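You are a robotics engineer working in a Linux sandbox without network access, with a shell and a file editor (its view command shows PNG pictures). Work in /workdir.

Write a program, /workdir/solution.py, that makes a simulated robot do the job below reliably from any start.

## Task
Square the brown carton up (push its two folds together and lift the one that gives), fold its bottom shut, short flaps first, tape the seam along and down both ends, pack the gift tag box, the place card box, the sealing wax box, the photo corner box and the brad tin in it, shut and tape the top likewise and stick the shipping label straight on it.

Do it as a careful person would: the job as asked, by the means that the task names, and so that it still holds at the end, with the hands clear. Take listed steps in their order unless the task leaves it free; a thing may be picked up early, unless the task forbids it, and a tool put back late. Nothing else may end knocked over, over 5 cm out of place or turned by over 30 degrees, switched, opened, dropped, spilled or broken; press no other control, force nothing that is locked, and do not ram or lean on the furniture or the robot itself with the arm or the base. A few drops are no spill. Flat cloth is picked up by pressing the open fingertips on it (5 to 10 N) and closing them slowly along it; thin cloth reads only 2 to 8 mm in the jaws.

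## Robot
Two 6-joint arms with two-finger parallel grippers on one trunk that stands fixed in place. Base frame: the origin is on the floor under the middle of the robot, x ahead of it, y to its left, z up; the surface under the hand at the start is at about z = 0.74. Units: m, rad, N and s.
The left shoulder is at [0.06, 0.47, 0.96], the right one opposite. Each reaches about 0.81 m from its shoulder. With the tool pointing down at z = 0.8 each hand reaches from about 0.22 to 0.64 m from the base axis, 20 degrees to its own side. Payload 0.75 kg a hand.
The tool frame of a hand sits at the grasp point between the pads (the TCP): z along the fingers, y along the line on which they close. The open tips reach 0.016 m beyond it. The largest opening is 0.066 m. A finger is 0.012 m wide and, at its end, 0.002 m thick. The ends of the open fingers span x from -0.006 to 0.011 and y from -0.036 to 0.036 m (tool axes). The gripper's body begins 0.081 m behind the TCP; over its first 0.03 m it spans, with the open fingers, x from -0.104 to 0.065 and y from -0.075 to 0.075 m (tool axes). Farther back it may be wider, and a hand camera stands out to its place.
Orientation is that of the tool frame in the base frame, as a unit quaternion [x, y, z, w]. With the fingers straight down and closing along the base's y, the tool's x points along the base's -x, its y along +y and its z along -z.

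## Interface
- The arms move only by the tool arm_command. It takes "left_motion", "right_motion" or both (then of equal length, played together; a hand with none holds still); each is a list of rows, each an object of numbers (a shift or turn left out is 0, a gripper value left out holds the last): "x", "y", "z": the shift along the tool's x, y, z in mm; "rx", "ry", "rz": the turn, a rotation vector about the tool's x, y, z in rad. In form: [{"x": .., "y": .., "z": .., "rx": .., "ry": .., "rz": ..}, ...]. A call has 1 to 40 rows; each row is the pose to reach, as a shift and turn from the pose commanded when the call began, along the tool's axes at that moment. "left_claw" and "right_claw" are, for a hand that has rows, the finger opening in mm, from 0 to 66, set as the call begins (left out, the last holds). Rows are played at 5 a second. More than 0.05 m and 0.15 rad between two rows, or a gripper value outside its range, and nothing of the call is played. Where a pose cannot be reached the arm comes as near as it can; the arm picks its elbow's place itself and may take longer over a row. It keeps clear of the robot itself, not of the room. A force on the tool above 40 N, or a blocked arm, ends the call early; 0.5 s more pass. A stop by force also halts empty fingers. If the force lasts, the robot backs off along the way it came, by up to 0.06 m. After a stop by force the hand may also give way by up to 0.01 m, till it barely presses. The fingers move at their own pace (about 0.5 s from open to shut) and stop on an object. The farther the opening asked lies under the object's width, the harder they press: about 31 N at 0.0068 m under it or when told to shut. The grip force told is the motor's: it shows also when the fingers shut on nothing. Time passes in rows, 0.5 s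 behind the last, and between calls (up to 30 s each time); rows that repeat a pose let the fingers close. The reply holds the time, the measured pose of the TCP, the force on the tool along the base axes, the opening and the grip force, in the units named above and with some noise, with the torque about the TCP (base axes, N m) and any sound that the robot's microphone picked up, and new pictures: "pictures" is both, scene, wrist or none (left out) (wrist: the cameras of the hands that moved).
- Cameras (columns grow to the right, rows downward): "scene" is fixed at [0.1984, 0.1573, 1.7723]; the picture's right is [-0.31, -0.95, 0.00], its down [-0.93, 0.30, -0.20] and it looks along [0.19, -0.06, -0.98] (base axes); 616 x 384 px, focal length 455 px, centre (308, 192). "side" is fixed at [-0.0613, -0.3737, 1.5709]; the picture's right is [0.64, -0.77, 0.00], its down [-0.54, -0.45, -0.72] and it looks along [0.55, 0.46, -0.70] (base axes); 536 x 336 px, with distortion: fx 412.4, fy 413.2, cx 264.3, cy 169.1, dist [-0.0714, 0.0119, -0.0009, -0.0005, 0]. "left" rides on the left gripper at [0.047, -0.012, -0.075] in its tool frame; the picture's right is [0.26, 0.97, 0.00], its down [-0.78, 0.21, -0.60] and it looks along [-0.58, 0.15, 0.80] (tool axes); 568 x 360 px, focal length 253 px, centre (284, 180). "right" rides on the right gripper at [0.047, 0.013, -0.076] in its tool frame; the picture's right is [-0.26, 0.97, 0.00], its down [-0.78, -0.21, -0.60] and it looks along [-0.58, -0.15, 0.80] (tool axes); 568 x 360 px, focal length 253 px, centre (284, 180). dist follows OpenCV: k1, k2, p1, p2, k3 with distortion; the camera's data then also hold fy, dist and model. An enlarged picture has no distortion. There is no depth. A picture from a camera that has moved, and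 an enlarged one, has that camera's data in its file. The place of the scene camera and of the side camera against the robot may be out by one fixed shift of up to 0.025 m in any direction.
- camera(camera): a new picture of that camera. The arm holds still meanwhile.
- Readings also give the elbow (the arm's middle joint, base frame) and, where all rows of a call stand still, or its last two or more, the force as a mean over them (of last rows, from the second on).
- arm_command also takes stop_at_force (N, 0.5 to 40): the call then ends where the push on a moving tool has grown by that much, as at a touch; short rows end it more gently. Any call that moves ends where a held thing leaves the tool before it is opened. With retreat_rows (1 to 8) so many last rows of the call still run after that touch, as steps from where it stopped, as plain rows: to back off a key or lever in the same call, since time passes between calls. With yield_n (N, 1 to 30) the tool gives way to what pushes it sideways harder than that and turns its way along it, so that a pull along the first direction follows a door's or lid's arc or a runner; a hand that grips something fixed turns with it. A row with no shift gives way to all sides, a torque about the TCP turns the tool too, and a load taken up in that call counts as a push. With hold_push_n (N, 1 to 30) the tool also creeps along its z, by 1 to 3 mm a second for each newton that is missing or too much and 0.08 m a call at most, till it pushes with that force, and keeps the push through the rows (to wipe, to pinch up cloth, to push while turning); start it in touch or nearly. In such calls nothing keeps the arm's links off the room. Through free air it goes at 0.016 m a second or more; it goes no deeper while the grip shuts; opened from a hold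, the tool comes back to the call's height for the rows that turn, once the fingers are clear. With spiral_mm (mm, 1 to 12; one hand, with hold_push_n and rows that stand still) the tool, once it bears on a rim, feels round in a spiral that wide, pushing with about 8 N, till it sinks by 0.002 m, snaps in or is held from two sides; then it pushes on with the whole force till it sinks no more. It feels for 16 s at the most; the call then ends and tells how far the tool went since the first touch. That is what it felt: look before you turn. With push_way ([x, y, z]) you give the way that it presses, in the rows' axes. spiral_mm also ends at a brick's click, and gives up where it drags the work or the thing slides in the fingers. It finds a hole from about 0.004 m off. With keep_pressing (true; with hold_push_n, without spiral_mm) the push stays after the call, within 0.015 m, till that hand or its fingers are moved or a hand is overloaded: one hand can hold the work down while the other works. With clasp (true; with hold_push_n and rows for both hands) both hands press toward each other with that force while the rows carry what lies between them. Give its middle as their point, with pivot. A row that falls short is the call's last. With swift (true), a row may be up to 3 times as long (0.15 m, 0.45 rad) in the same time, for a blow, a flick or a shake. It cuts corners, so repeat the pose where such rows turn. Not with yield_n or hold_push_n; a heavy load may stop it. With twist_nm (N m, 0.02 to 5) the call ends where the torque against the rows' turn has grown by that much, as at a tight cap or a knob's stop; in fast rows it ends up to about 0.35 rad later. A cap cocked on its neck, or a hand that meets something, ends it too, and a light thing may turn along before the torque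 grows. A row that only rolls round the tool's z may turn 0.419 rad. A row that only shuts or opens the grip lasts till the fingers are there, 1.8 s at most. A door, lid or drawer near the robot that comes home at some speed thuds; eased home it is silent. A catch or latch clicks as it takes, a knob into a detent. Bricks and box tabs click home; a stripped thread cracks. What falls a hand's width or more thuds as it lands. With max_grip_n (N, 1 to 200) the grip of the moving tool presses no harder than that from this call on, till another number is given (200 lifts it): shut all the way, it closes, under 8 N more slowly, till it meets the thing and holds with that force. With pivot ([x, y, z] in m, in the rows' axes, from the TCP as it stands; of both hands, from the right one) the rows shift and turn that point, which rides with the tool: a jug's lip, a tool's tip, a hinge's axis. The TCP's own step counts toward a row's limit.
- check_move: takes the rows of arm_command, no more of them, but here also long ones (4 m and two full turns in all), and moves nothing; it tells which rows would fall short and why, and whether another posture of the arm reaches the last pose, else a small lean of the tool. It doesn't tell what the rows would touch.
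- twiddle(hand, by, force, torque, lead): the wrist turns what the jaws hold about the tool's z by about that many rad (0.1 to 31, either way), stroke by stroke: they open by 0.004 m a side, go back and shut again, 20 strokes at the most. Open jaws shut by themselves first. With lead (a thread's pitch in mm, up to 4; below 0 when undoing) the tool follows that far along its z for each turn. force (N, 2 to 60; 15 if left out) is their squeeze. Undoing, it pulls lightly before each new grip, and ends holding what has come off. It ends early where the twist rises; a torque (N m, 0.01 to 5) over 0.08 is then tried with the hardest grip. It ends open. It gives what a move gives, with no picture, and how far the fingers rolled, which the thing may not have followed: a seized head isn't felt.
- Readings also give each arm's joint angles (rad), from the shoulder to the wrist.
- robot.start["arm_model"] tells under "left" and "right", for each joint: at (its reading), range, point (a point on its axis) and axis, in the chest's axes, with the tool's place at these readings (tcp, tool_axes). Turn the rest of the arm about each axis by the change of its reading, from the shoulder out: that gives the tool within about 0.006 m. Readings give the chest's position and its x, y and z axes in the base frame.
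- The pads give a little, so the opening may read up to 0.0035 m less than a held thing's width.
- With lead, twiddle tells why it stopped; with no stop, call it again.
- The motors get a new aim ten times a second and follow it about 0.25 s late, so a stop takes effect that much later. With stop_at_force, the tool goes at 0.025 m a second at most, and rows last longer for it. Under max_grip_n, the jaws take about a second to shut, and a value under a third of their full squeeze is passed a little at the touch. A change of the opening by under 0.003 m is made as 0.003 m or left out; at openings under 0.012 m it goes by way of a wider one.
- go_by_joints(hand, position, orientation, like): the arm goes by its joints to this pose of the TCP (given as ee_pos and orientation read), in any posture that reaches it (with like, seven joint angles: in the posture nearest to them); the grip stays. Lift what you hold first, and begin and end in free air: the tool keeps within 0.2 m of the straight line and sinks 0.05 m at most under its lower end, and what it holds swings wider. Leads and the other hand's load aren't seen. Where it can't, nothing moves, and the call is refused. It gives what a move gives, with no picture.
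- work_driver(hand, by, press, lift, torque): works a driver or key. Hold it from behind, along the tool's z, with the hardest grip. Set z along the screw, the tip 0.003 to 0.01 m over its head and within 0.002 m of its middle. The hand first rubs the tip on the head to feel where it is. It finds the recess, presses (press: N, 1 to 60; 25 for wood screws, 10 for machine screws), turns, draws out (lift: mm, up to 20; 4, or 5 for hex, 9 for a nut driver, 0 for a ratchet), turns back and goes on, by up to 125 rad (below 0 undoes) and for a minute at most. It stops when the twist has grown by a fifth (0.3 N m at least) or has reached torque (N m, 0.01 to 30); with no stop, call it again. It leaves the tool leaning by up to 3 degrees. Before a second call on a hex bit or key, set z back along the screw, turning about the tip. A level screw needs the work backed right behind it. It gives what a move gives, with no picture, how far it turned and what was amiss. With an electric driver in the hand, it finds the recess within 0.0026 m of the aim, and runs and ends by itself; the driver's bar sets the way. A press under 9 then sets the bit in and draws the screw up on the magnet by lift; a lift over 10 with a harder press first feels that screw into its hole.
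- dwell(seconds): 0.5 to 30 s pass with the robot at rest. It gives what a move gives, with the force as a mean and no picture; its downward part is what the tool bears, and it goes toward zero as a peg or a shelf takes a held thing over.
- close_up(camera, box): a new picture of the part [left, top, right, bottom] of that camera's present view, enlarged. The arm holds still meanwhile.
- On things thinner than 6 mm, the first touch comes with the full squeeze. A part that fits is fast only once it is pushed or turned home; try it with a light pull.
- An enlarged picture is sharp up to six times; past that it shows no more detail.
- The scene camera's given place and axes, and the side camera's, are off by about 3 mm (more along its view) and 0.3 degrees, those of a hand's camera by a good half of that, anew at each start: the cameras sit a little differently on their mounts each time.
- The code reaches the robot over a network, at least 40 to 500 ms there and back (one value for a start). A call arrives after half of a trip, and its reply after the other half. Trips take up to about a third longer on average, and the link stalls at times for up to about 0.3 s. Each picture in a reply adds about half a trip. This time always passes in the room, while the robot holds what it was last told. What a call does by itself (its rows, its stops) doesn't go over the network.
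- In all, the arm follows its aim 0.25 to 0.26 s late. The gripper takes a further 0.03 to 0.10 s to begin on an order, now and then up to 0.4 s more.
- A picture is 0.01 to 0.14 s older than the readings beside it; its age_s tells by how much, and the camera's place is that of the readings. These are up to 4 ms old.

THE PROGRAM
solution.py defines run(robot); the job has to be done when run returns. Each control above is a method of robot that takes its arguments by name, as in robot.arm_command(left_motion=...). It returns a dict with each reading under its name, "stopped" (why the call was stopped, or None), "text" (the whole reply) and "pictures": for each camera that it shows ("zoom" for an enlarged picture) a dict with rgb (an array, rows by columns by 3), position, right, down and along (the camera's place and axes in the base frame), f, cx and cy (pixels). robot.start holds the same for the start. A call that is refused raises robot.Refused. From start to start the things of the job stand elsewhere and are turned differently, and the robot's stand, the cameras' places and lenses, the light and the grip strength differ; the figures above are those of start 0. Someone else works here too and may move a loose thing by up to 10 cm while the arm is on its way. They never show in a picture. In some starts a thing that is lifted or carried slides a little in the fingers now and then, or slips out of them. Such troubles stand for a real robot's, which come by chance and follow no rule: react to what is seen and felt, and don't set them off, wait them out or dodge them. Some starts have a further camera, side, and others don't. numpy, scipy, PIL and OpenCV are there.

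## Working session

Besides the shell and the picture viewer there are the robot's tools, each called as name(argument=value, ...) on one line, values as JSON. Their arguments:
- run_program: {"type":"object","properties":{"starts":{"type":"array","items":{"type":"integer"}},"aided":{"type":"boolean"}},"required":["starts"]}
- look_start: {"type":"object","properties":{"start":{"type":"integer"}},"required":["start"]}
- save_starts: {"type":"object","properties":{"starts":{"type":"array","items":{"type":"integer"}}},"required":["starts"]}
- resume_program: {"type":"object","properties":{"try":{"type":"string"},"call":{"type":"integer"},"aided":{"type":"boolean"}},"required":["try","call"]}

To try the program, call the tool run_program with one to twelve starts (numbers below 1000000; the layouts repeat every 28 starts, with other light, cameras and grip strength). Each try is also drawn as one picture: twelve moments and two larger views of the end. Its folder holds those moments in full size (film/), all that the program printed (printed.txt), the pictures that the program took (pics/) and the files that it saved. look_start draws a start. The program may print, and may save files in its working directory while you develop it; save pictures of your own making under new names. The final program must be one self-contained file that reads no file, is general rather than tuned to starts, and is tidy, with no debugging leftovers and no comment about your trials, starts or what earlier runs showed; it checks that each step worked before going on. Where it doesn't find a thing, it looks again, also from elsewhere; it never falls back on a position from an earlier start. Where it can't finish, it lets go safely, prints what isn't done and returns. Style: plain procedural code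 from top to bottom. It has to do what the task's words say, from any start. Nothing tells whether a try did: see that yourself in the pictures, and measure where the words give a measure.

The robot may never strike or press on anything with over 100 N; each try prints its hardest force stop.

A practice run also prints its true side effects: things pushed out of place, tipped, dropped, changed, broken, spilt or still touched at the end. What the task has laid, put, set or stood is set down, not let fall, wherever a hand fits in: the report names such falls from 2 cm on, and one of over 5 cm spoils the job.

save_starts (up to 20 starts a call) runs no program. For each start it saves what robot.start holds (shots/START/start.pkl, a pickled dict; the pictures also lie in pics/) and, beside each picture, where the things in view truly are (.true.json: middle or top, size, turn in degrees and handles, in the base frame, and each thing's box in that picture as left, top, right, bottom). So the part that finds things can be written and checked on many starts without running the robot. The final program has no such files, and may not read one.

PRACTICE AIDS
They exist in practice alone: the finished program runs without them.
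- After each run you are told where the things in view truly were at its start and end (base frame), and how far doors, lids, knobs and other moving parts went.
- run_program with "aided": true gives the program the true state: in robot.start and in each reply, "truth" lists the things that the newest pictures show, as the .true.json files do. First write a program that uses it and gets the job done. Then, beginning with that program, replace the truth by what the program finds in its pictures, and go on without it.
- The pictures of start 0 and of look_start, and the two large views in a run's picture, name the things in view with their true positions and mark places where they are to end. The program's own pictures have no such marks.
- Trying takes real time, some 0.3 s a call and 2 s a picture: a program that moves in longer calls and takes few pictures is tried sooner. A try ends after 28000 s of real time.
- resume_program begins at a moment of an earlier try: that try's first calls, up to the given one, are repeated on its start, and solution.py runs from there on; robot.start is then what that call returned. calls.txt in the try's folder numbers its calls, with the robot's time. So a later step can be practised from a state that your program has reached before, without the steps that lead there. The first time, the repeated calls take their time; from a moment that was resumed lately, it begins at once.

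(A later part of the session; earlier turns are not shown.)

View /workdir/tmp/a.png

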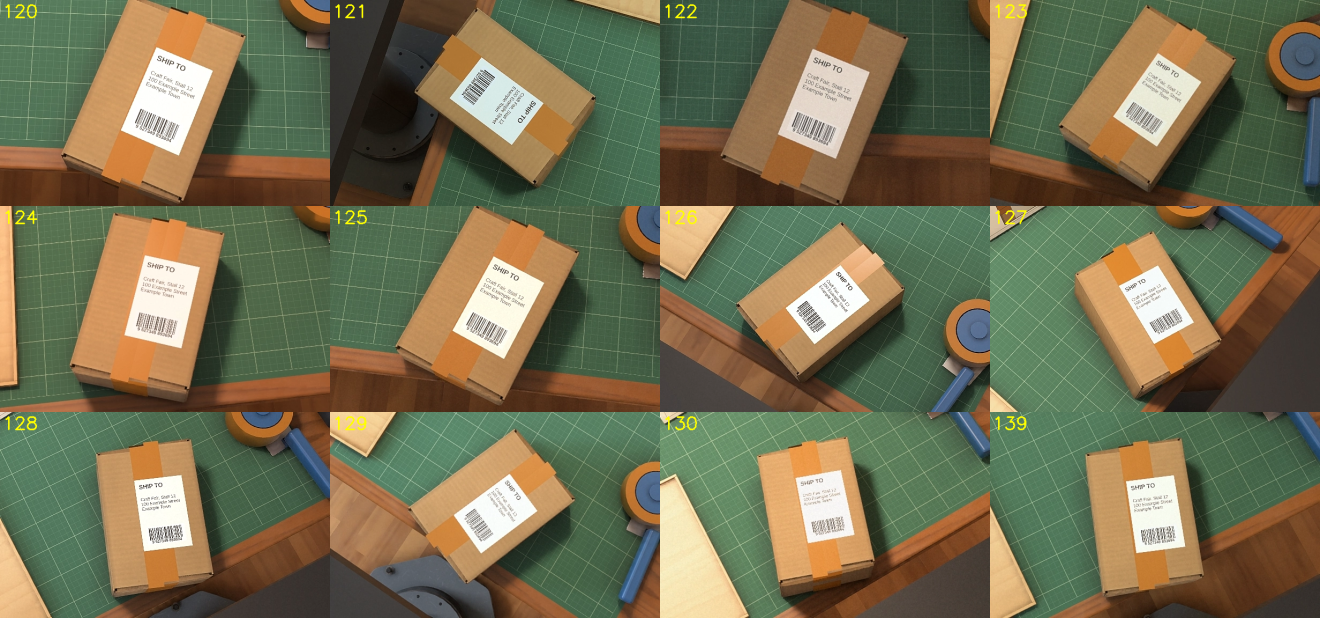

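save_starts(starts=[5000,5001,5002,5003,5004,5005,5006,5007,5008,5009,5010,5011,5012,5013,5014,5015,5016,5017,5018,5019])

```text
shots/5000: start.pkl, pics/000_scene.true.json, pics/000_right.true.json, pics/000_left.true.json, pics/000_side.true.json
shots/5001: start.pkl, pics/000_scene.true.json, pics/000_right.true.json, pics/000_left.true.json, pics/000_side.true.json
shots/5002: start.pkl, pics/000_scene.true.json, pics/000_right.true.json, pics/000_left.true.json, pics/000_side.true.json
shots/5003: start.pkl, pics/000_scene.true.json, pics/000_right.true.json, pics/000_left.true.json, pics/000_side.true.json
shots/5004: start.pkl, pics/000_scene.true.json, pics/000_right.true.json, pics/000_left.true.json, pics/000_side.true.json
shots/5005: start.pkl, pics/000_scene.true.json, pics/000_right.true.json, pics/000_left.true.json, pics/000_side.true.json
shots/5006: start.pkl, pics/000_scene.true.json, pics/000_right.true.json, pics/000_left.true.json, pics/000_side.true.json
shots/5007: start.pkl, pics/000_scene.true.json, pics/000_right.true.json, pics/000_left.true.json, pics/000_side.true.json
shots/5008: start.pkl, pics/000_scene.true.json, pics/000_right.true.json, pics/000_left.true.json, pics/000_side.true.json
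shots/5009: start.pkl, pics/000_scene.true.json, pics/000_right.true.json, pics/000_left.true.json, pics/000_side.true.json
shots/5010: start.pkl, pics/000_scene.true.json, pics/000_right.true.json, pics/000_left.true.json, pics/000_side.true.json
shots/5011: start.pkl, pics/000_scene.true.json, pics/000_right.true.json, pics/000_left.true.json, pics/000_side.true.json
shots/5012: start.pkl, pics/000_scene.true.json, pics/000_right.true.json, pics/000_left.true.json, pics/000_side.true.json
shots/5013: start.pkl, pics/000_scene.true.json, pics/000_right.true.json, pics/000_left.true.json, pics/000_side.true.json
shots/5014: start.pkl, pics/000_scene.true.json, pics/000_right.true.json, pics/000_left.true.json, pics/000_side.true.json
shots/5015: start.pkl, pics/000_scene.true.json, pics/000_right.true.json, pics/000_left.true.json, pics/000_side.true.json
shots/5016: start.pkl, pics/000_scene.true.json, pics/000_right.true.json, pics/000_left.true.json, pics/000_side.true.json
shots/5017: start.pkl, pics/000_scene.true.json, pics/000_right.true.json, pics/000_left.true.json, pics/000_side.true.json
shots/5018: start.pkl, pics/000_scene.true.json, pics/000_right.true.json, pics/000_left.true.json, pics/000_side.true.json
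shots/5019: start.pkl, pics/000_scene.true.json, pics/000_right.true.json, pics/000_left.true.json, pics/000_side.true.json
```

save_starts(starts=[5020,5021,5022,5023,5024,5025,5026,5027,5028,5029,5030,5031,5032,5033,5034,5035,5036,5037,5038,5039])

```text
shots/5020: start.pkl, pics/000_scene.true.json, pics/000_right.true.json, pics/000_left.true.json, pics/000_side.true.json
shots/5021: start.pkl, pics/000_scene.true.json, pics/000_right.true.json, pics/000_left.true.json, pics/000_side.true.json
shots/5022: start.pkl, pics/000_scene.true.json, pics/000_right.true.json, pics/000_left.true.json, pics/000_side.true.json
shots/5023: start.pkl, pics/000_scene.true.json, pics/000_right.true.json, pics/000_left.true.json, pics/000_side.true.json
shots/5024: start.pkl, pics/000_scene.true.json, pics/000_right.true.json, pics/000_left.true.json, pics/000_side.true.json
shots/5025: start.pkl, pics/000_scene.true.json, pics/000_right.true.json, pics/000_left.true.json, pics/000_side.true.json
shots/5026: start.pkl, pics/000_scene.true.json, pics/000_right.true.json, pics/000_left.true.json, pics/000_side.true.json
shots/5027: start.pkl, pics/000_scene.true.json, pics/000_right.true.json, pics/000_left.true.json, pics/000_side.true.json
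shots/5028: start.pkl, pics/000_scene.true.json, pics/000_right.true.json, pics/000_left.true.json, pics/000_side.true.json
shots/5029: start.pkl, pics/000_scene.true.json, pics/000_right.true.json, pics/000_left.true.json, pics/000_side.true.json
shots/5030: start.pkl, pics/000_scene.true.json, pics/000_right.true.json, pics/000_left.true.json, pics/000_side.true.json
shots/5031: start.pkl, pics/000_scene.true.json, pics/000_right.true.json, pics/000_left.true.json, pics/000_side.true.json
shots/5032: start.pkl, pics/000_scene.true.json, pics/000_right.true.json, pics/000_left.true.json, pics/000_side.true.json
shots/5033: start.pkl, pics/000_scene.true.json, pics/000_right.true.json, pics/000_left.true.json, pics/000_side.true.json
shots/5034: start.pkl, pics/000_scene.true.json, pics/000_right.true.json, pics/000_left.true.json, pics/000_side.true.json
shots/5035: start.pkl, pics/000_scene.true.json, pics/000_right.true.json, pics/000_left.true.json, pics/000_side.true.json
shots/5036: start.pkl, pics/000_scene.true.json, pics/000_right.true.json, pics/000_left.true.json, pics/000_side.true.json
shots/5037: start.pkl, pics/000_scene.true.json, pics/000_right.true.json, pics/000_left.true.json, pics/000_side.true.json
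shots/5038: start.pkl, pics/000_scene.true.json, pics/000_right.true.json, pics/000_left.true.json, pics/000_side.true.json
shots/5039: start.pkl, pics/000_scene.true.json, pics/000_right.true.json, pics/000_left.true.json, pics/000_side.true.json
```

save_starts(starts=[5040,5041,5042,5043,5044,5045,5046,5047,5048,5049,5050,5051,5052,5053,5054,5055,5065,5093,5121,5149])

```text
shots/5040: start.pkl, pics/000_scene.true.json, pics/000_right.true.json, pics/000_left.true.json, pics/000_side.true.json
shots/5041: start.pkl, pics/000_scene.true.json, pics/000_right.true.json, pics/000_left.true.json, pics/000_side.true.json
shots/5042: start.pkl, pics/000_scene.true.json, pics/000_right.true.json, pics/000_left.true.json, pics/000_side.true.json
shots/5043: start.pkl, pics/000_scene.true.json, pics/000_right.true.json, pics/000_left.true.json, pics/000_side.true.json
shots/5044: start.pkl, pics/000_scene.true.json, pics/000_right.true.json, pics/000_left.true.json, pics/000_side.true.json
shots/5045: start.pkl, pics/000_scene.true.json, pics/000_right.true.json, pics/000_left.true.json, pics/000_side.true.json
shots/5046: start.pkl, pics/000_scene.true.json, pics/000_right.true.json, pics/000_left.true.json, pics/000_side.true.json
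shots/5047: start.pkl, pics/000_scene.true.json, pics/000_right.true.json, pics/000_left.true.json, pics/000_side.true.json
shots/5048: start.pkl, pics/000_scene.true.json, pics/000_right.true.json, pics/000_left.true.json, pics/000_side.true.json
shots/5049: start.pkl, pics/000_scene.true.json, pics/000_right.true.json, pics/000_left.true.json, pics/000_side.true.json
shots/5050: start.pkl, pics/000_scene.true.json, pics/000_right.true.json, pics/000_left.true.json, pics/000_side.true.json
shots/5051: start.pkl, pics/000_scene.true.json, pics/000_right.true.json, pics/000_left.true.json, pics/000_side.true.json
shots/5052: start.pkl, pics/000_scene.true.json, pics/000_right.true.json, pics/000_left.true.json, pics/000_side.true.json
shots/5053: start.pkl, pics/000_scene.true.json, pics/000_right.true.json, pics/000_left.true.json, pics/000_side.true.json
shots/5054: start.pkl, pics/000_scene.true.json, pics/000_right.true.json, pics/000_left.true.json, pics/000_side.true.json
shots/5055: start.pkl, pics/000_scene.true.json, pics/000_right.true.json, pics/000_left.true.json, pics/000_side.true.json
shots/5065: start.pkl, pics/000_scene.true.json, pics/000_right.true.json, pics/000_left.true.json, pics/000_side.true.json
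shots/5093: start.pkl, pics/000_scene.true.json, pics/000_right.true.json, pics/000_left.true.json, pics/000_side.true.json
shots/5121: start.pkl, pics/000_scene.true.json, pics/000_right.true.json, pics/000_left.true.json, pics/000_side.true.json
shots/5149: start.pkl, pics/000_scene.true.json, pics/000_right.true.json, pics/000_left.true.json, pics/000_side.true.json
```

```bash
cd /workdir && python3 - <<'E'
from PIL import Image
import numpy as np, glob, re
seen={}
for d in glob.glob('runs/*_start*/pics')+glob.glob('shots/*/pics'):
    m=re.search(r'start(\d+)|shots/(\d+)',d); n=int(m.group(1) or m.group(2))
    if n in seen: continue
    try: seen[n]=[(lambda a:(int(a.mean()),round(float((a.min(2)>250).mean()),2)))(np.asarray(Image.open(f'{d}/000_{c}.png').convert('RGB'))) for c in ('left','right','scene')]
    except Exception as e: pass
print(len(seen))
for n in sorted(seen):
    if max(v[1] for v in seen[n])>0.06 or min(v[0] for v in seen[n])<70 or max(v[0] for v in seen[n])>135 or n%28==25: print(n,n%28,seen[n])
E
```

```text
150
0 0 [(110, 0.05), (107, 0.07), (92, 0.0)]
13 13 [(111, 0.0), (98, 0.0), (129, 0.07)]
20 20 [(100, 0.0), (138, 0.05), (113, 0.0)]
25 25 [(115, 0.02), (112, 0.0), (112, 0.01)]
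81 25 [(96, 0.0), (68, 0.0), (92, 0.0)]
102 18 [(137, 0.06), (115, 0.05), (110, 0.02)]
109 25 [(108, 0.01), (218, 0.45), (100, 0.0)]
5007 23 [(109, 0.01), (123, 0.09), (103, 0.0)]
5008 24 [(117, 0.02), (101, 0.0), (142, 0.04)]
5009 25 [(110, 0.0), (100, 0.0), (112, 0.0)]
5018 6 [(141, 0.06), (101, 0.0), (100, 0.0)]
5037 25 [(123, 0.05), (94, 0.0), (110, 0.0)]
5043 3 [(66, 0.0), (100, 0.0), (81, 0.0)]
5065 25 [(120, 0.04), (114, 0.0), (117, 0.0)]
5093 25 [(110, 0.0), (98, 0.0), (98, 0.0)]
5121 25 [(136, 0.05), (113, 0.02), (93, 0.0)]
5149 25 [(101, 0.0), (103, 0.0), (104, 0.01)]
```

```bash
cd /workdir && rm -rf shots/50* shots/51* && ./mk
```

```text
(no output)
```

run_program(starts=[131,132,133,134,135,136,137,138,140,141,142,143])

```text
start 131: the program ran to its end; ended at 1572 s after 944 calls; force stops 0; side effects: none; picture: runs/166_start131/film.png
truly, at the start (base frame, m): brown carton middle [0.495, -0.027, 0.742], turned -82.0 degrees; gift tag box middle [0.62, 0.29, 0.759], turned -93.0 degrees; brown carton inside top [0.453, -0.033, 0.818], turned -82.0 degrees; place card box middle [0.62, 0.2, 0.76], turned -87.0 degrees; sealing wax box middle [0.485, 0.29, 0.757], turned -87.0 degrees; photo corner box middle [0.51, 0.2, 0.758], turned -93.0 degrees; brad tin middle [0.43, 0.2, 0.756], turned -90.0 degrees; shipping label middle [0.486, -0.547, 0.815], turned -97.0 degrees; brown carton front bottom flap middle [0.409, -0.039, 0.742], turned to 0.0 degrees (shut 90.0, open 0.0); brown carton left bottom flap middle [0.408, -0.004, 0.748], turned to 0.0 degrees (shut 90.0, open 0.0); brown carton back bottom flap middle [0.43, -0.187, 0.751], turned to 0.0 degrees (shut 90.0, open 0.0); brown carton right bottom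 flap middle [0.439, -0.222, 0.744], turned to -0.0 degrees (shut 90.0, open 0.0); brown carton left wall middle [0.49, 0.008, 0.748], turned to 2.0 degrees (shut 90.0, open 0.0); brown carton back wall middle [0.516, -0.175, 0.751], turned to 178.0 degrees (shut 90.0, open 0.0); brown carton right wall middle [0.521, -0.21, 0.744], turned to 2.0 degrees (shut 90.0, open 0.0); order tray middle [0.535, 0.245, 0.745], turned -90.0 degrees
truly, at the end (base frame, m): brown carton middle [0.421, 0.074, 0.79], turned -21.0 degrees; gift tag box middle [0.368, -0.005, 0.76], turned 160.0 degrees; brown carton inside top [0.393, 0.002, 0.748], turned -21.0 degrees; place card box middle [0.392, -0.004, 0.787], turned 161.0 degrees; sealing wax box middle [0.417, -0.021, 0.758], turned 160.0 degrees; photo corner box middle [0.402, 0.018, 0.815], turned 159.0 degrees; brad tin middle [0.384, -0.032, 0.813], turned -156.0 degrees; shipping label middle [0.391, -0.016, 0.84], turned -112.0 degrees; label feeder middle [0.512, -0.55, 0.777], turned -97.0 degrees
truly, parts that move: brown carton front bottom flap turns from 90 (shut) to 0 (open) degrees: 0 at the start, -1.3 to 90.5 on the way, 90 at the end; brown carton left bottom flap turns from 90 (shut) to 0 (open) degrees: 0 at the start, 0 to 164.1 on the way, 89.7 at the end; brown carton back bottom flap turns from 90 (shut) to 0 (open) degrees: 0 at the start, -1.5 to 90.6 on the way, 90 at the end; brown carton right bottom flap turns from 90 (shut) to 0 (open) degrees: -0 at the start, -0 to 166.9 on the way, 89.7 at the end; brown carton left wall turns from 90 (shut) to 0 (open) degrees: 2 at the start, 2 to 124.4 on the way, 87.4 at the end; brown carton back wall turns from 90 (shut) to 0 (open) degrees: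 178 at the start, 55.6 to 178 on the way, 92.6 at the end; brown carton right wall turns from 90 (shut) to 0 (open) degrees: 2 at the start, 2 to 124.4 on the way, 87.4 at the end; brown carton left top flap turns from 90 (shut) to 0 (open) degrees: 0 at the start, 0 to 167 on the way, 97.2 at the end
FAILED pack pack Failed the left hand cannot reach into the carton ['pack:2373', 'pack_one:2335', 'carry_over:2324']
DONE []

start 132: the program ran to its end; ended at 1311 s after 853 calls; force stops 0; side effects: none; picture: runs/166_start132/film.png
truly, at the start (base frame, m): brown carton middle [0.48, 0.043, 0.742], turned -101.0 degrees; gift tag box middle [0.565, 0.33, 0.759], turned -93.0 degrees; brown carton inside top [0.438, 0.051, 0.818], turned -101.0 degrees; place card box middle [0.565, 0.24, 0.76], turned -87.0 degrees; sealing wax box middle [0.43, 0.33, 0.757], turned -87.0 degrees; photo corner box middle [0.455, 0.24, 0.758], turned -93.0 degrees; brad tin middle [0.375, 0.24, 0.756], turned -90.0 degrees; shipping label middle [0.511, -0.458, 0.815], turned -91.0 degrees; brown carton back bottom flap middle [0.367, -0.088, 0.751], turned to 0.0 degrees (shut 90.0, open 0.0); brown carton back wall middle [0.452, -0.104, 0.751], turned to 178.0 degrees (shut 90.0, open 0.0); brown carton front bottom flap middle [0.395, 0.059, 0.742], turned to 0.0 degrees (shut 90.0, open 0.0); order tray middle [0.48, 0.285, 0.745], turned -90.0 degrees; brown carton left bottom flap middle [0.405, 0.093, 0.748], turned to 0.0 degrees (shut 90.0, open 0.0); brown carton back top flap middle [0.537, -0.12, 0.751], turned to 0.0 degrees (shut 90.0, open 0.0); brown carton left wall middle [0.486, 0.078, 0.748], turned to 2.0 degrees (shut 90.0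, open 0.0); brown carton front top flap middle [0.564, 0.027, 0.742], turned to 0.0 degrees (shut 90.0, open 0.0)
truly, at the end (base frame, m): brown carton inside top [0.374, 0.024, 0.748], turned -21.0 degrees; place card box middle [0.373, 0.022, 0.787], turned 162.0 degrees; sealing wax box middle [0.4, 0.005, 0.758], turned 161.0 degrees; photo corner box middle [0.383, 0.041, 0.815], turned 161.0 degrees; brad tin middle [0.367, -0.013, 0.813], turned 161.0 degrees; shipping label middle [0.367, 0.009, 0.84], turned -112.0 degrees
truly, parts that move: brown carton back bottom flap turns from 90 (shut) to 0 (open) degrees: 0 at the start, -1.5 to 90.5 on the way, 90 at the end; brown carton back wall turns from 90 (shut) to 0 (open) degrees: 178 at the start, 55.7 to 178 on the way, 92.6 at the end; brown carton front bottom flap turns from 90 (shut) to 0 (open) degrees: 0 at the start, -1.4 to 90.4 on the way, 90 at the end; brown carton left bottom flap turns from 90 (shut) to 0 (open) degrees: 0 at the start, 0 to 160.3 on the way, 89.7 at the end; brown carton back top flap turns from 90 (shut) to 0 (open) degrees: 0 at the start, -0.3 to 90.4 on the way, 90.4 at the end; brown carton left wall turns from 90 (shut) to 0 (open) degrees: 2 at the start, 2 to 124.3 on the way, 87.4 at the end; brown carton front top flap turns from 90 (shut) to 0 (open) degrees: 0 at the start, -0.5 to 90.5 on the way, 90.5 at the end; brown carton left top flap turns from 90 (shut) to 0 (open) degrees: 0 at the start, 0 to 165.9 on the way, 96.7 at the end
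DONE []

start 133: the program ran to its end; ended at 1254 s after 847 calls; force stops 0; side effects: none; picture: runs/166_start133/film.png
truly, at the start (base frame, m): brown carton middle [0.433, 0.187, 0.742], turned -69.0 degrees; gift tag box middle [0.553, 0.482, 0.759], turned -90.0 degrees; brown carton inside top [0.394, 0.172, 0.818], turned -69.0 degrees; place card box middle [0.558, 0.392, 0.76], turned -84.0 degrees; sealing wax box middle [0.419, 0.474, 0.757], turned -84.0 degrees; photo corner box middle [0.449, 0.385, 0.758], turned -90.0 degrees; brad tin middle [0.369, 0.381, 0.756], turned -87.0 degrees; shipping label middle [0.509, -0.352, 0.815], turned -73.0 degrees; brown carton back bottom flap middle [0.407, 0.016, 0.751], turned to 0.0 degrees (shut 90.0, open 0.0); order tray middle [0.471, 0.432, 0.745], turned -87.0 degrees; brown carton front bottom flap middle [0.352, 0.156, 0.742], turned to 0.0 degrees (shut 90.0, open 0.0); brown carton back wall middle [0.487, 0.048, 0.751], turned to 178.0 degrees (shut 90.0, open 0.0); brown carton left bottom flap middle [0.343, 0.19, 0.748], turned to 0.0 degrees (shut 90.0, open 0.0); brown carton left wall middle [0.42, 0.22, 0.748], turned to 2.0 degrees (shut 90.0, open 0.0); brown carton left top flap middle [0.497, 0.25, 0.748], turned to 0.0 degrees (shut 90.0, open 0.0); brown carton front top flap middle [0.513, 0.219, 0.742], turned to 0.0 degrees (shut 90.0, open 0.0)
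truly, at the end (base frame, m): brown carton middle [0.382, 0.153, 0.79], turned -17.0 degrees; gift tag box middle [0.332, 0.071, 0.76], turned 164.0 degrees; brown carton inside top [0.359, 0.08, 0.748], turned -17.0 degrees; place card box middle [0.359, 0.078, 0.787], turned 165.0 degrees; sealing wax box middle [0.385, 0.065, 0.758], turned 165.0 degrees; photo corner box middle [0.367, 0.099, 0.815], turned 166.0 degrees; brad tin middle [0.355, 0.046, 0.813], turned 168.0 degrees; shipping label middle [0.358, 0.064, 0.84], turned -108.0 degrees
truly, parts that move: brown carton back bottom flap turns from 90 (shut) to 0 (open) degrees: 0 at the start, -1.5 to 90.7 on the way, 90 at the end; brown carton front bottom flap turns from 90 (shut) to 0 (open) degrees: 0 at the start, -1.4 to 90.6 on the way, 90 at the end; brown carton back wall turns from 90 (shut) to 0 (open) degrees: 178 at the start, 55 to 178 on the way, 92.6 at the end; brown carton left bottom flap turns from 90 (shut) to 0 (open) degrees: 0 at the start, 0 to 160.7 on the way, 89.7 at the end; brown carton left wall turns from 90 (shut) to 0 (open) degrees: 2 at the start, 2 to 125 on the way, 87.4 at the end; brown carton left top flap turns from 90 (shut) to 0 (open) degrees: 0 at the start, 0 to 163.2 on the way, 94.2 at the end; brown carton front top flap turns from 90 (shut) to 0 (open) degrees: 0 at the start, -0.7 to 90.4 on the way, 90.4 at the end; brown carton back top flap turns from 90 (shut) to 0 (open) degrees: 0 at the start, -0.7 to 90.4 on the way, 90.3 at the end
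DONE []

start 134: the program ran to its end; ended at 1299 s after 837 calls; force stops 0; side effects: none; picture: runs/166_start134/film.png
truly, at the start (base frame, m): brown carton middle [0.429, 0.092, 0.742], turned -93.0 degrees; gift tag box middle [0.52, 0.39, 0.759], turned -93.0 degrees; brown carton inside top [0.387, 0.094, 0.819], turned -93.0 degrees; place card box middle [0.52, 0.3, 0.76], turned -87.0 degrees; sealing wax box middle [0.385, 0.39, 0.757], turned -87.0 degrees; photo corner box middle [0.41, 0.3, 0.758], turned -93.0 degrees; brad tin middle [0.33, 0.3, 0.756], turned -90.0 degrees; shipping label middle [0.399, -0.458, 0.815], turned -75.0 degrees; brown carton back bottom flap middle [0.334, -0.053, 0.751], turned to 0.1 degrees (shut 90.0, open 0.0); brown carton back wall middle [0.421, -0.058, 0.751], turned to 178.0 degrees (shut 90.0, open 0.0); brown carton front bottom flap middle [0.343, 0.097, 0.742], turned to -0.1 degrees (shut 90.0, open 0.0); brown carton right bottom flap middle [0.336, -0.088, 0.744], turned to -0.1 degrees (shut 90.0, open 0.0); brown carton left bottom flap middle [0.349, 0.131, 0.748], turned to 0.1 degrees (shut 90.0, open 0.0); brown carton left wall middle [0.431, 0.127, 0.748], turned to 2.0 degrees (shut 90.0, open 0.0); brown carton back top flap middle [0.507, -0.063, 0.751], turned to 0.1 degrees (shut 90.0, open 0.0); order tray middle [0.435, 0.345, 0.745], turned -90.0 degrees
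truly, at the end (base frame, m): gift tag box middle [0.336, 0.04, 0.76], turned 159.0 degrees; brown carton inside top [0.362, 0.045, 0.748], turned -21.0 degrees; place card box middle [0.359, 0.037, 0.787], turned 161.0 degrees; sealing wax box middle [0.385, 0.023, 0.758], turned -19.0 degrees; photo corner box middle [0.371, 0.062, 0.815], turned 160.0 degrees; brad tin middle [0.356, 0.01, 0.813], turned 160.0 degrees; shipping label middle [0.361, 0.026, 0.84], turned -112.0 degrees; label feeder middle [0.424, -0.451, 0.777], turned -75.0 degrees
truly, parts that move: brown carton back bottom flap turns from 90 (shut) to 0 (open) degrees: 0.1 at the start, -1.5 to 90.7 on the way, 90 at the end; brown carton back wall turns from 90 (shut) to 0 (open) degrees: 178 at the start, 55.5 to 178 on the way, 92.6 at the end; brown carton front bottom flap turns from 90 (shut) to 0 (open) degrees: -0.1 at the start, -1.4 to 90.7 on the way, 90 at the end; brown carton right bottom flap turns from 90 (shut) to 0 (open) degrees: -0.1 at the start, -0.1 to 157.9 on the way, 89.7 at the end; brown carton left bottom flap turns from 90 (shut) to 0 (open) degrees: 0.1 at the start, -0.1 to 164 on the way, 89.7 at the end; brown carton left wall turns from 90 (shut) to 0 (open) degrees: 2 at the start, 2 to 124.5 on the way, 87.4 at the end; brown carton back top flap turns from 90 (shut) to 0 (open) degrees: 0.1 at the start, -0.9 to 90.4 on the way, 90.3 at the end; brown carton front top flap turns from 90 (shut) to 0 (open) degrees: -0.1 at the start, -0.7 to 90.4 on the way, 90.4 at the end
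DONE []

start 135: the program ran to its end; ended at 1469 s after 869 calls; force stops 0; side effects: none; picture: runs/166_start135/film.png
truly, at the start (base frame, m): gift tag box middle [0.52, 0.39, 0.759], turned -93.0 degrees; brown carton inside top [0.364, 0.079, 0.818], turned -82.0 degrees; place card box middle [0.52, 0.3, 0.76], turned -87.0 degrees; sealing wax box middle [0.385, 0.39, 0.757], turned -87.0 degrees; photo corner box middle [0.41, 0.3, 0.758], turned -93.0 degrees; brad tin middle [0.33, 0.3, 0.756], turned -90.0 degrees; shipping label middle [0.357, -0.417, 0.815], turned -86.0 degrees; order tray middle [0.435, 0.345, 0.745], turned -90.0 degrees; brown carton back bottom flap middle [0.342, -0.076, 0.751], turned to 0.0 degrees (shut 90.0, open 0.0); brown carton front bottom flap middle [0.32, 0.073, 0.742], turned to 0.0 degrees (shut 90.0, open 0.0); brown carton left bottom flap middle [0.319, 0.108, 0.748], turned to 0.0 degrees (shut 90.0, open 0.0); brown carton back wall middle [0.428, -0.063, 0.751], turned to 178.0 degrees (shut 90.0, open 0.0); brown carton left wall middle [0.401, 0.12, 0.748], turned to 2.0 degrees (shut 90.0, open 0.0); teal t-shirt middle [0.631, 0.573, 0.776], its own corners (two of the hem, then the upper outer ends) [[0.635, 0.494, 0.745], [0.627, 0.566, 0.745], [0.729, 0.622, 0.745], [0.554, 0.518, 0.745]], the middle of its top edge [0.654, 0.657, 0.749], 20% lying open; brown carton back top flap middle [0.513, -0.051, 0.751], turned to 0.0 degrees (shut 90.0, open 0.0); washing tub middle [0.64, 0.57, 0.775], turned 0.0 degrees
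truly, at the end (base frame, m): brown carton middle [0.39, 0.056, 0.79], turned -20.0 degrees; gift tag box middle [0.342, -0.027, 0.76], turned 161.0 degrees; brown carton inside top [0.363, -0.016, 0.748], turned -20.0 degrees; place card box middle [0.364, -0.023, 0.787], turned 162.0 degrees; sealing wax box middle [0.389, -0.039, 0.758], turned -19.0 degrees; photo corner box middle [0.375, 0.003, 0.815], turned 162.0 degrees; brad tin middle [0.363, -0.05, 0.813], turned 162.0 degrees; shipping label middle [0.358, -0.033, 0.84], turned -111.0 degrees; label feeder middle [0.383, -0.415, 0.777], turned -86.0 degrees
truly, parts that move: brown carton back bottom flap turns from 90 (shut) to 0 (open) degrees: 0 at the start, -1.5 to 90.5 on the way, 90 at the end; brown carton front bottom flap turns from 90 (shut) to 0 (open) degrees: 0 at the start, -1.4 to 90.5 on the way, 90 at the end; brown carton left bottom flap turns from 90 (shut) to 0 (open) degrees: 0 at the start, 0 to 159.6 on the way, 89.7 at the end; brown carton back wall turns from 90 (shut) to 0 (open) degrees: 178 at the start, 55.6 to 178 on the way, 92.6 at the end; brown carton left wall turns from 90 (shut) to 0 (open) degrees: 2 at the start, 2 to 124.4 on the way, 87.4 at the end; brown carton back top flap turns from 90 (shut) to 0 (open) degrees: 0 at the start, -0.9 to 90.4 on the way, 90.4 at the end; brown carton front top flap turns from 90 (shut) to 0 (open) degrees: 0 at the start, 0 to 90.5 on the way, 90.5 at the end; brown carton left top flap turns from 90 (shut) to 0 (open) degrees: 0 at the start, 0 to 163.2 on the way, 96.5 at the end
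DONE []

start 136: the program ran to its end; ended at 1516 s after 854 calls; force stops 0; side effects: none; picture: runs/166_start136/film.png
truly, at the start (base frame, m): gift tag box middle [0.565, 0.387, 0.759], turned -93.0 degrees; brown carton inside top [0.422, 0.115, 0.818], turned -91.0 degrees; place card box middle [0.564, 0.297, 0.76], turned -87.0 degrees; sealing wax box middle [0.43, 0.388, 0.757], turned -87.0 degrees; photo corner box middle [0.454, 0.298, 0.758], turned -93.0 degrees; brad tin middle [0.374, 0.298, 0.756], turned -90.0 degrees; shipping label middle [0.437, -0.438, 0.815], turned -72.0 degrees; brown carton back bottom flap middle [0.375, -0.035, 0.751], turned to 0.0 degrees (shut 90.0, open 0.0); brown carton front bottom flap middle [0.378, 0.115, 0.742], turned to 0.0 degrees (shut 90.0, open 0.0); brown carton back wall middle [0.462, -0.036, 0.751], turned to 178.0 degrees (shut 90.0, open 0.0); brown carton left bottom flap middle [0.382, 0.15, 0.748], turned to 0.0 degrees (shut 90.0, open 0.0); brown carton left wall middle [0.465, 0.149, 0.748], turned to 2.0 degrees (shut 90.0, open 0.0); order tray middle [0.48, 0.343, 0.745], turned -90.0 degrees; brown carton back top flap middle [0.548, -0.037, 0.751], turned to 0.0 degrees (shut 90.0, open 0.0); brown carton front top flap middle [0.55, 0.113, 0.742], turned to 0.0 degrees (shut 90.0, open 0.0); brown carton left top flap middle [0.547, 0.148, 0.748], turned to 0.0 degrees (shut 90.0, open 0.0)
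truly, at the end (base frame, m): brown carton middle [0.413, 0.119, 0.79], turned -21.0 degrees; gift tag box middle [0.359, 0.041, 0.76], turned 161.0 degrees; brown carton inside top [0.386, 0.047, 0.748], turned -21.0 degrees; place card box middle [0.383, 0.041, 0.787], turned 162.0 degrees; photo corner box middle [0.393, 0.069, 0.815], turned 161.0 degrees; brad tin middle [0.376, 0.015, 0.813], turned 161.0 degrees; shipping label middle [0.379, 0.034, 0.84], turned -110.0 degrees; label feeder middle [0.462, -0.43, 0.777], turned -72.0 degrees
truly, parts that move: brown carton back bottom flap turns from 90 (shut) to 0 (open) degrees: 0 at the start, -1.5 to 90.5 on the way, 90 at the end; brown carton front bottom flap turns from 90 (shut) to 0 (open) degrees: 0 at the start, -1.4 to 90.5 on the way, 90 at the end; brown carton back wall turns from 90 (shut) to 0 (open) degrees: 178 at the start, 56.5 to 178 on the way, 92.6 at the end; brown carton left bottom flap turns from 90 (shut) to 0 (open) degrees: 0 at the start, 0 to 160.7 on the way, 89.7 at the end; brown carton left wall turns from 90 (shut) to 0 (open) degrees: 2 at the start, 2 to 123.5 on the way, 87.4 at the end; brown carton back top flap turns from 90 (shut) to 0 (open) degrees: 0 at the start, -1.2 to 90.4 on the way, 90.4 at the end; brown carton front top flap turns from 90 (shut) to 0 (open) degrees: 0 at the start, -0.3 to 90.5 on the way, 90.4 at the end; brown carton left top flap turns from 90 (shut) to 0 (open) degrees: 0 at the start, 0 to 160 on the way, 94.8 at the end
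DONE []

start 137: the program ran to its end; ended at 1538 s after 1007 calls; force stops 0; side effects: none; picture: runs/166_start137/film.png
truly, at the start (base frame, m): brown carton middle [0.458, -0.023, 0.742], turned -81.0 degrees; gift tag box middle [0.57, 0.29, 0.759], turned -93.0 degrees; brown carton inside top [0.417, -0.029, 0.818], turned -81.0 degrees; place card box middle [0.57, 0.2, 0.76], turned -87.0 degrees; sealing wax box middle [0.435, 0.29, 0.757], turned -87.0 degrees; photo corner box middle [0.46, 0.2, 0.758], turned -93.0 degrees; brad tin middle [0.38, 0.2, 0.756], turned -90.0 degrees; shipping label middle [0.525, -0.532, 0.815], turned -116.0 degrees; brown carton back bottom flap middle [0.397, -0.184, 0.751], turned to 0.0 degrees (shut 90.0, open 0.0); brown carton front bottom flap middle [0.373, -0.036, 0.742], turned to 0.0 degrees (shut 90.0, open 0.0); brown carton left bottom flap middle [0.371, -0.001, 0.748], turned to 0.0 degrees (shut 90.0, open 0.0); brown carton back wall middle [0.482, -0.171, 0.751], turned to 178.0 degrees (shut 90.0, open 0.0); brown carton left wall middle [0.453, 0.012, 0.748], turned to 2.0 degrees (shut 90.0, open 0.0); order tray middle [0.485, 0.245, 0.745], turned -90.0 degrees; brown carton back top flap middle [0.567, -0.157, 0.751], turned to 0.0 degrees (shut 90.0, open 0.0); brown carton left top flap middle [0.534, 0.025, 0.748], turned to 0.0 degrees (shut 90.0, open 0.0)
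truly, at the end (base frame, m): brown carton middle [0.405, 0.042, 0.79], turned -22.0 degrees; gift tag box middle [0.352, -0.035, 0.76], turned 160.0 degrees; brown carton inside top [0.377, -0.029, 0.748], turned -22.0 degrees; place card box middle [0.376, -0.032, 0.787], turned 161.0 degrees; sealing wax box middle [0.404, -0.05, 0.758], turned 160.0 degrees; photo corner box middle [0.389, -0.014, 0.814], turned 157.0 degrees; brad tin middle [0.376, -0.067, 0.812], turned 112.0 degrees; shipping label middle [0.368, -0.047, 0.84], turned -112.0 degrees; label feeder middle [0.548, -0.544, 0.777], turned -116.0 degrees
truly, parts that move: brown carton back bottom flap turns from 90 (shut) to 0 (open) degrees: 0 at the start, -1.4 to 90.7 on the way, 90 at the end; brown carton front bottom flap turns from 90 (shut) to 0 (open) degrees: 0 at the start, -1.4 to 90.7 on the way, 90 at the end; brown carton left bottom flap turns from 90 (shut) to 0 (open) degrees: 0 at the start, 0 to 161.2 on the way, 89.7 at the end; brown carton back wall turns from 90 (shut) to 0 (open) degrees: 178 at the start, 56.1 to 178 on the way, 92.6 at the end; brown carton left wall turns from 90 (shut) to 0 (open) degrees: 2 at the start, 2 to 123.9 on the way, 87.4 at the end; brown carton back top flap turns from 90 (shut) to 0 (open) degrees: 0 at the start, 0 to 90.4 on the way, 90.4 at the end; brown carton left top flap turns from 90 (shut) to 0 (open) degrees: 0 at the start, 0 to 161.9 on the way, 95.8 at the end; brown carton front top flap turns from 90 (shut) to 0 (open) degrees: 0 at the start, -0.7 to 90.5 on the way, 90.4 at the end
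FAILED pack pack Failed the left hand cannot reach into the carton ['pack:2373', 'pack_one:2335', 'carry_over:2324']
DONE []

start 138: the program ran to its end; ended at 936 s after 578 calls; force stops 0; side effects: order sealing wax is still touched; picture: runs/166_start138/film.png
truly, at the start (base frame, m): gift tag box middle [0.529, 0.434, 0.759], turned -94.0 degrees; brown carton inside top [0.362, 0.122, 0.818], turned -71.0 degrees; place card box middle [0.527, 0.344, 0.76], turned -88.0 degrees; sealing wax box middle [0.394, 0.436, 0.757], turned -88.0 degrees; photo corner box middle [0.417, 0.346, 0.758], turned -94.0 degrees; brad tin middle [0.337, 0.347, 0.756], turned -91.0 degrees; shipping label middle [0.483, -0.404, 0.815], turned -55.0 degrees; brown carton back bottom flap middle [0.368, -0.034, 0.751], turned to 0.0 degrees (shut 90.0, open 0.0); brown carton front bottom flap middle [0.32, 0.108, 0.742], turned to 0.0 degrees (shut 90.0, open 0.0); brown carton left bottom flap middle [0.313, 0.142, 0.748], turned to 0.0 degrees (shut 90.0, open 0.0); order tray middle [0.443, 0.39, 0.745], turned -91.0 degrees; brown carton back wall middle [0.45, -0.007, 0.751], turned to 178.0 degrees (shut 90.0, open 0.0); brown carton left wall middle [0.391, 0.168, 0.748], turned to 2.0 degrees (shut 90.0, open 0.0); brown carton left top flap middle [0.469, 0.195, 0.748], turned to 0.0 degrees (shut 90.0, open 0.0); brown carton back top flap middle [0.532, 0.021, 0.751], turned to 0.0 degrees (shut 90.0, open 0.0); brown carton front top flap middle [0.484, 0.163, 0.742], turned to 0.0 degrees (shut 90.0, open 0.0)
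truly, at the end (base frame, m): brown carton middle [0.328, 0.104, 0.79], turned 90.0 degrees; gift tag box middle [0.419, 0.085, 0.761], turned -88.0 degrees; brown carton inside top [0.405, 0.104, 0.748], turned 90.0 degrees; place card box middle [0.527, 0.344, 0.76], turned -88.0 degrees; sealing wax box middle [0.388, 0.437, 0.811], turned 92.0 degrees; photo corner box middle [0.417, 0.346, 0.758], turned -94.0 degrees; brad tin middle [0.337, 0.347, 0.756], turned -91.0 degrees; shipping label middle [0.483, -0.404, 0.815], turned -55.0 degrees; order tray middle [0.443, 0.39, 0.745], turned -91.0 degrees; brown carton right wall middle [0.404, 0.219, 0.79], turned to 87.4 degrees (shut 90.0, open 0.0); brown carton right top flap middle [0.404, 0.219, 0.872], turned to 0.0 degrees (shut 90.0, open 0.0); brown carton right bottom flap middle [0.406, 0.181, 0.749], turned to 95.7 degrees (shut 90.0, open 0.0); teal t-shirt middle [0.63, 0.623, 0.776], its own corners (two of the hem, then the upper outer ends) [[0.635, 0.544, 0.745], [0.627, 0.616, 0.745], [0.729, 0.673, 0.745], [0.554, 0.568, 0.745]], the middle of its top edge [0.653, 0.707, 0.749], 20% lying open; washing tub middle [0.64, 0.62, 0.775], turned 0.0 degrees; brown carton back wall middle [0.481, 0.111, 0.79], turned to 92.6 degrees (shut 90.0, open 0.0); brown carton back bottom flap middle [0.443, 0.111, 0.742], turned to 90.3 degrees (shut 90.0, open 0.0)
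truly, parts that move: brown carton back bottom flap turns from 90 (shut) to 0 (open) degrees: 0 at the start, -1.5 to 90.6 on the way, 90.3 at the end; brown carton front bottom flap turns from 90 (shut) to 0 (open) degrees: 0 at the start, -1.4 to 90.5 on the way, 90.4 at the end; brown carton left bottom flap turns from 90 (shut) to 0 (open) degrees: 0 at the start, 0 to 165.2 on the way, 90.3 at the end; brown carton back wall turns from 90 (shut) to 0 (open) degrees: 178 at the start, 54 to 178 on the way, 92.6 at the end; brown carton left wall turns from 90 (shut) to 0 (open) degrees: 2 at the start, 2 to 126 on the way, 87.4 at the end; brown carton left top flap turns from 90 (shut) to 0 (open) degrees: 0 at the start, 0 to 0 on the way, -0 at the end; brown carton back top flap turns from 90 (shut) to 0 (open) degrees: 0 at the start, -0.5 to 2 on the way, -0.3 at the end; brown carton front top flap turns from 90 (shut) to 0 (open) degrees: 0 at the start, -0.8 to 1.2 on the way, -0.1 at the end
a joint of the left arm would come to its end ['let_go:2520', 'put_thing_down:2269', 'go:444']
FAILED pack pack Failed the sealing wax box is not to be seen ['pack:2362', 'search_thing:2655', 'search_thing:2303']
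FAILED pack let_go Failed a joint of the left arm would come to its end ['let_go:2520', 'put_thing_down:2269', 'go:444']
FAILED pack let_go Failed a joint of the left arm would come to its end ['let_go:2520', 'put_thing_down:2269', 'go:444']
FAILED pack let_go Failed a joint of the left arm would come to its end ['let_go:2520', 'put_thing_down:2269', 'go:444']
FAILED pack pack Failed the sealing wax box is not to be seen ['pack:2362', 'search_thing:2655', 'search_thing:2303']
FAILED pack let_go Failed a joint of the left arm would come to its end ['let_go:2520', 'put_thing_down:2269', 'go:444']
FAILED pack let_go Failed a joint of the left arm would come to its end ['let_go:2520', 'put_thing_down:2269', 'go:444']
FAILED pack let_go Failed a joint of the left arm would come to its end ['let_go:2520', 'put_thing_down:2269', 'go:444']
FAILED pack pack Failed the sealing wax box is not to be seen ['pack:2362', 'search_thing:2655', 'search_thing:2303']
FAILED pack let_go Failed a joint of the left arm would come to its end ['let_go:2520', 'put_thing_down:2269', 'go:444']
FAILED pack let_go Failed a joint of the left arm would come to its end ['let_go:2520', 'put_thing_down:2269', 'go:444']
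FAILED pack let_go Failed a joint of the left arm would come to its end ['let_go:2520', 'put_thing_down:2269', 'go:444']
FAILED pack pack Failed the sealing wax box is not to be seen ['pack:2362', 'search_thing:2655', 'search_thing:2303']
FAILED pack let_go Failed a joint of the left arm would come to its end ['let_go:2520', 'put_thing_down:2269', 'go:444']
FAILED pack let_go Failed a joint of the left arm would come to its end ['let_go:2520', 'put_thing_down:2269', 'go:444']
FAILED pack let_go Failed a joint of the left arm would come to its end ['let_go:2520', 'put_thing_down:2269', 'go:444']
FAILED pack pack Failed the sealing wax box is not to be seen ['pack:2362', 'search_thing:2655', 'search_thing:2303']
FAILED pack let_go Failed a joint of the left arm would come to its end ['let_go:2520', 'put_thing_down:2269', 'go:444']
FAILED pack let_go Failed a joint of the left arm would come to its end ['let_go:2520', 'put_thing_down:2269', 'go:444']
FAILED pack let_go Failed a joint of the left arm would come to its end ['let_go:2520', 'put_thing_down:2269', 'go:444']

start 140: the program ran to its end; ended at 1287 s after 742 calls; force stops 0; side effects: order sealing wax is still touched; picture: runs/166_start140/film.png
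truly, at the start (base frame, m): brown carton middle [0.39, 0.1, 0.742], turned -76.0 degrees; gift tag box middle [0.537, 0.411, 0.759], turned -97.0 degrees; brown carton inside top [0.349, 0.089, 0.818], turned -76.0 degrees; place card box middle [0.531, 0.321, 0.76], turned -91.0 degrees; sealing wax box middle [0.402, 0.42, 0.757], turned -91.0 degrees; photo corner box middle [0.421, 0.329, 0.758], turned -97.0 degrees; brad tin middle [0.341, 0.334, 0.756], turned -94.0 degrees; shipping label middle [0.472, -0.36, 0.815], turned -111.0 degrees; brown carton back bottom flap middle [0.344, -0.067, 0.751], turned to 0.0 degrees (shut 90.0, open 0.0); brown carton front bottom flap middle [0.306, 0.078, 0.742], turned to 0.0 degrees (shut 90.0, open 0.0); brown carton back wall middle [0.427, -0.046, 0.751], turned to 178.0 degrees (shut 90.0, open 0.0); brown carton left bottom flap middle [0.301, 0.113, 0.748], turned to 0.0 degrees (shut 90.0, open 0.0); brown carton left wall middle [0.381, 0.134, 0.748], turned to 2.0 degrees (shut 90.0, open 0.0); brown carton back top flap middle [0.511, -0.024, 0.751], turned to 0.0 degrees (shut 90.0, open 0.0); brown carton front top flap middle [0.474, 0.121, 0.742], turned to 0.0 degrees (shut 90.0, open 0.0); brown carton left top flap middle [0.461, 0.154, 0.748], turned to 0.0 degrees (shut 90.0, open 0.0)
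truly, at the end (base frame, m): brown carton middle [0.32, 0.097, 0.79], turned 86.0 degrees; gift tag box middle [0.408, 0.07, 0.762], turned -94.0 degrees; brown carton inside top [0.397, 0.092, 0.748], turned 86.0 degrees; place card box middle [0.531, 0.321, 0.76], turned -91.0 degrees; sealing wax box middle [0.397, 0.41, 0.786], turned 91.0 degrees; photo corner box middle [0.421, 0.329, 0.758], turned -97.0 degrees; brad tin middle [0.341, 0.334, 0.756], turned -94.0 degrees; shipping label middle [0.472, -0.36, 0.815], turned -111.0 degrees; order tray middle [0.449, 0.372, 0.745], turned -94.0 degrees; brown carton right wall middle [0.405, 0.207, 0.79], turned to 87.4 degrees (shut 90.0, open 0.0); brown carton right top flap middle [0.405, 0.207, 0.872], turned to 0.0 degrees (shut 90.0, open 0.0); brown carton right bottom flap middle [0.404, 0.169, 0.749], turned to 94.7 degrees (shut 90.0, open 0.0); teal t-shirt middle [0.631, 0.623, 0.776], its own corners (two of the hem, then the upper outer ends) [[0.635, 0.544, 0.745], [0.627, 0.616, 0.745], [0.729, 0.672, 0.745], [0.554, 0.568, 0.745]], the middle of its top edge [0.654, 0.707, 0.749], 20% lying open; washing tub middle [0.64, 0.62, 0.775], turned 0.0 degrees; brown carton back bottom flap middle [0.436, 0.096, 0.742], turned to 90.3 degrees (shut 90.0, open 0.0); brown carton back wall middle [0.474, 0.093, 0.79], turned to 92.6 degrees (shut 90.0, open 0.0)
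truly, parts that move: brown carton back bottom flap turns from 90 (shut) to 0 (open) degrees: 0 at the start, -1.5 to 90.6 on the way, 90.3 at the end; brown carton front bottom flap turns from 90 (shut) to 0 (open) degrees: 0 at the start, -1.4 to 90.5 on the way, 90.4 at the end; brown carton back wall turns from 90 (shut) to 0 (open) degrees: 178 at the start, 53.4 to 178 on the way, 92.6 at the end; brown carton left bottom flap turns from 90 (shut) to 0 (open) degrees: 0 at the start, -0.1 to 159.3 on the way, 91.8 at the end; brown carton left wall turns from 90 (shut) to 0 (open) degrees: 2 at the start, 2 to 126.6 on the way, 87.4 at the end; brown carton back top flap turns from 90 (shut) to 0 (open) degrees: 0 at the start, 0 to 2.1 on the way, -0 at the end; brown carton front top flap turns from 90 (shut) to 0 (open) degrees: 0 at the start, -0.2 to 1.3 on the way, 0.1 at the end; brown carton left top flap turns from 90 (shut) to 0 (open) degrees: 0 at the start, -0.1 to 0 on the way, -0 at the end
 joint of the left arm would come to its end ['let_go:2519', 'rise:1248', 'go:444']
FAILED pack let_go Failed a joint of the left arm would come to its end ['let_go:2519', 'rise:1248', 'go:444']
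FAILED pack pack Failed the sealing wax box is not to be seen ['pack:2362', 'search_thing:2655', 'search_thing:2303']
FAILED pack let_go Failed a joint of the left arm would come to its end ['let_go:2520', 'put_thing_down:2269', 'go:444']
FAILED pack let_go Failed a joint of the left arm would come to its end ['let_go:2519', 'rise:1248', 'go:444']
FAILED pack let_go Failed a joint of the left arm would come to its end ['let_go:2519', 'rise:1248', 'go:444']
FAILED pack pack Failed the sealing wax box is not to be seen ['pack:2362', 'search_thing:2655', 'search_thing:2303']
FAILED pack let_go Failed a joint of the left arm would come to its end ['let_go:2520', 'put_thing_down:2269', 'go:444']
FAILED pack let_go Failed a joint of the left arm would come to its end ['let_go:2519', 'rise:1248', 'go:444']
FAILED pack let_go Failed a joint of the left arm would come to its end ['let_go:2519', 'rise:1248', 'go:444']
FAILED pack pack Failed the sealing wax box is not to be seen ['pack:2362', 'search_thing:2655', 'search_thing:2303']
FAILED pack let_go Failed a joint of the left arm would come to its end ['let_go:2520', 'put_thing_down:2269', 'go:444']
FAILED pack let_go Failed a joint of the left arm would come to its end ['let_go:2519', 'rise:1248', 'go:444']
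FAILED pack let_go Failed a joint of the left arm would come to its end ['let_go:2519', 'rise:1248', 'go:444']
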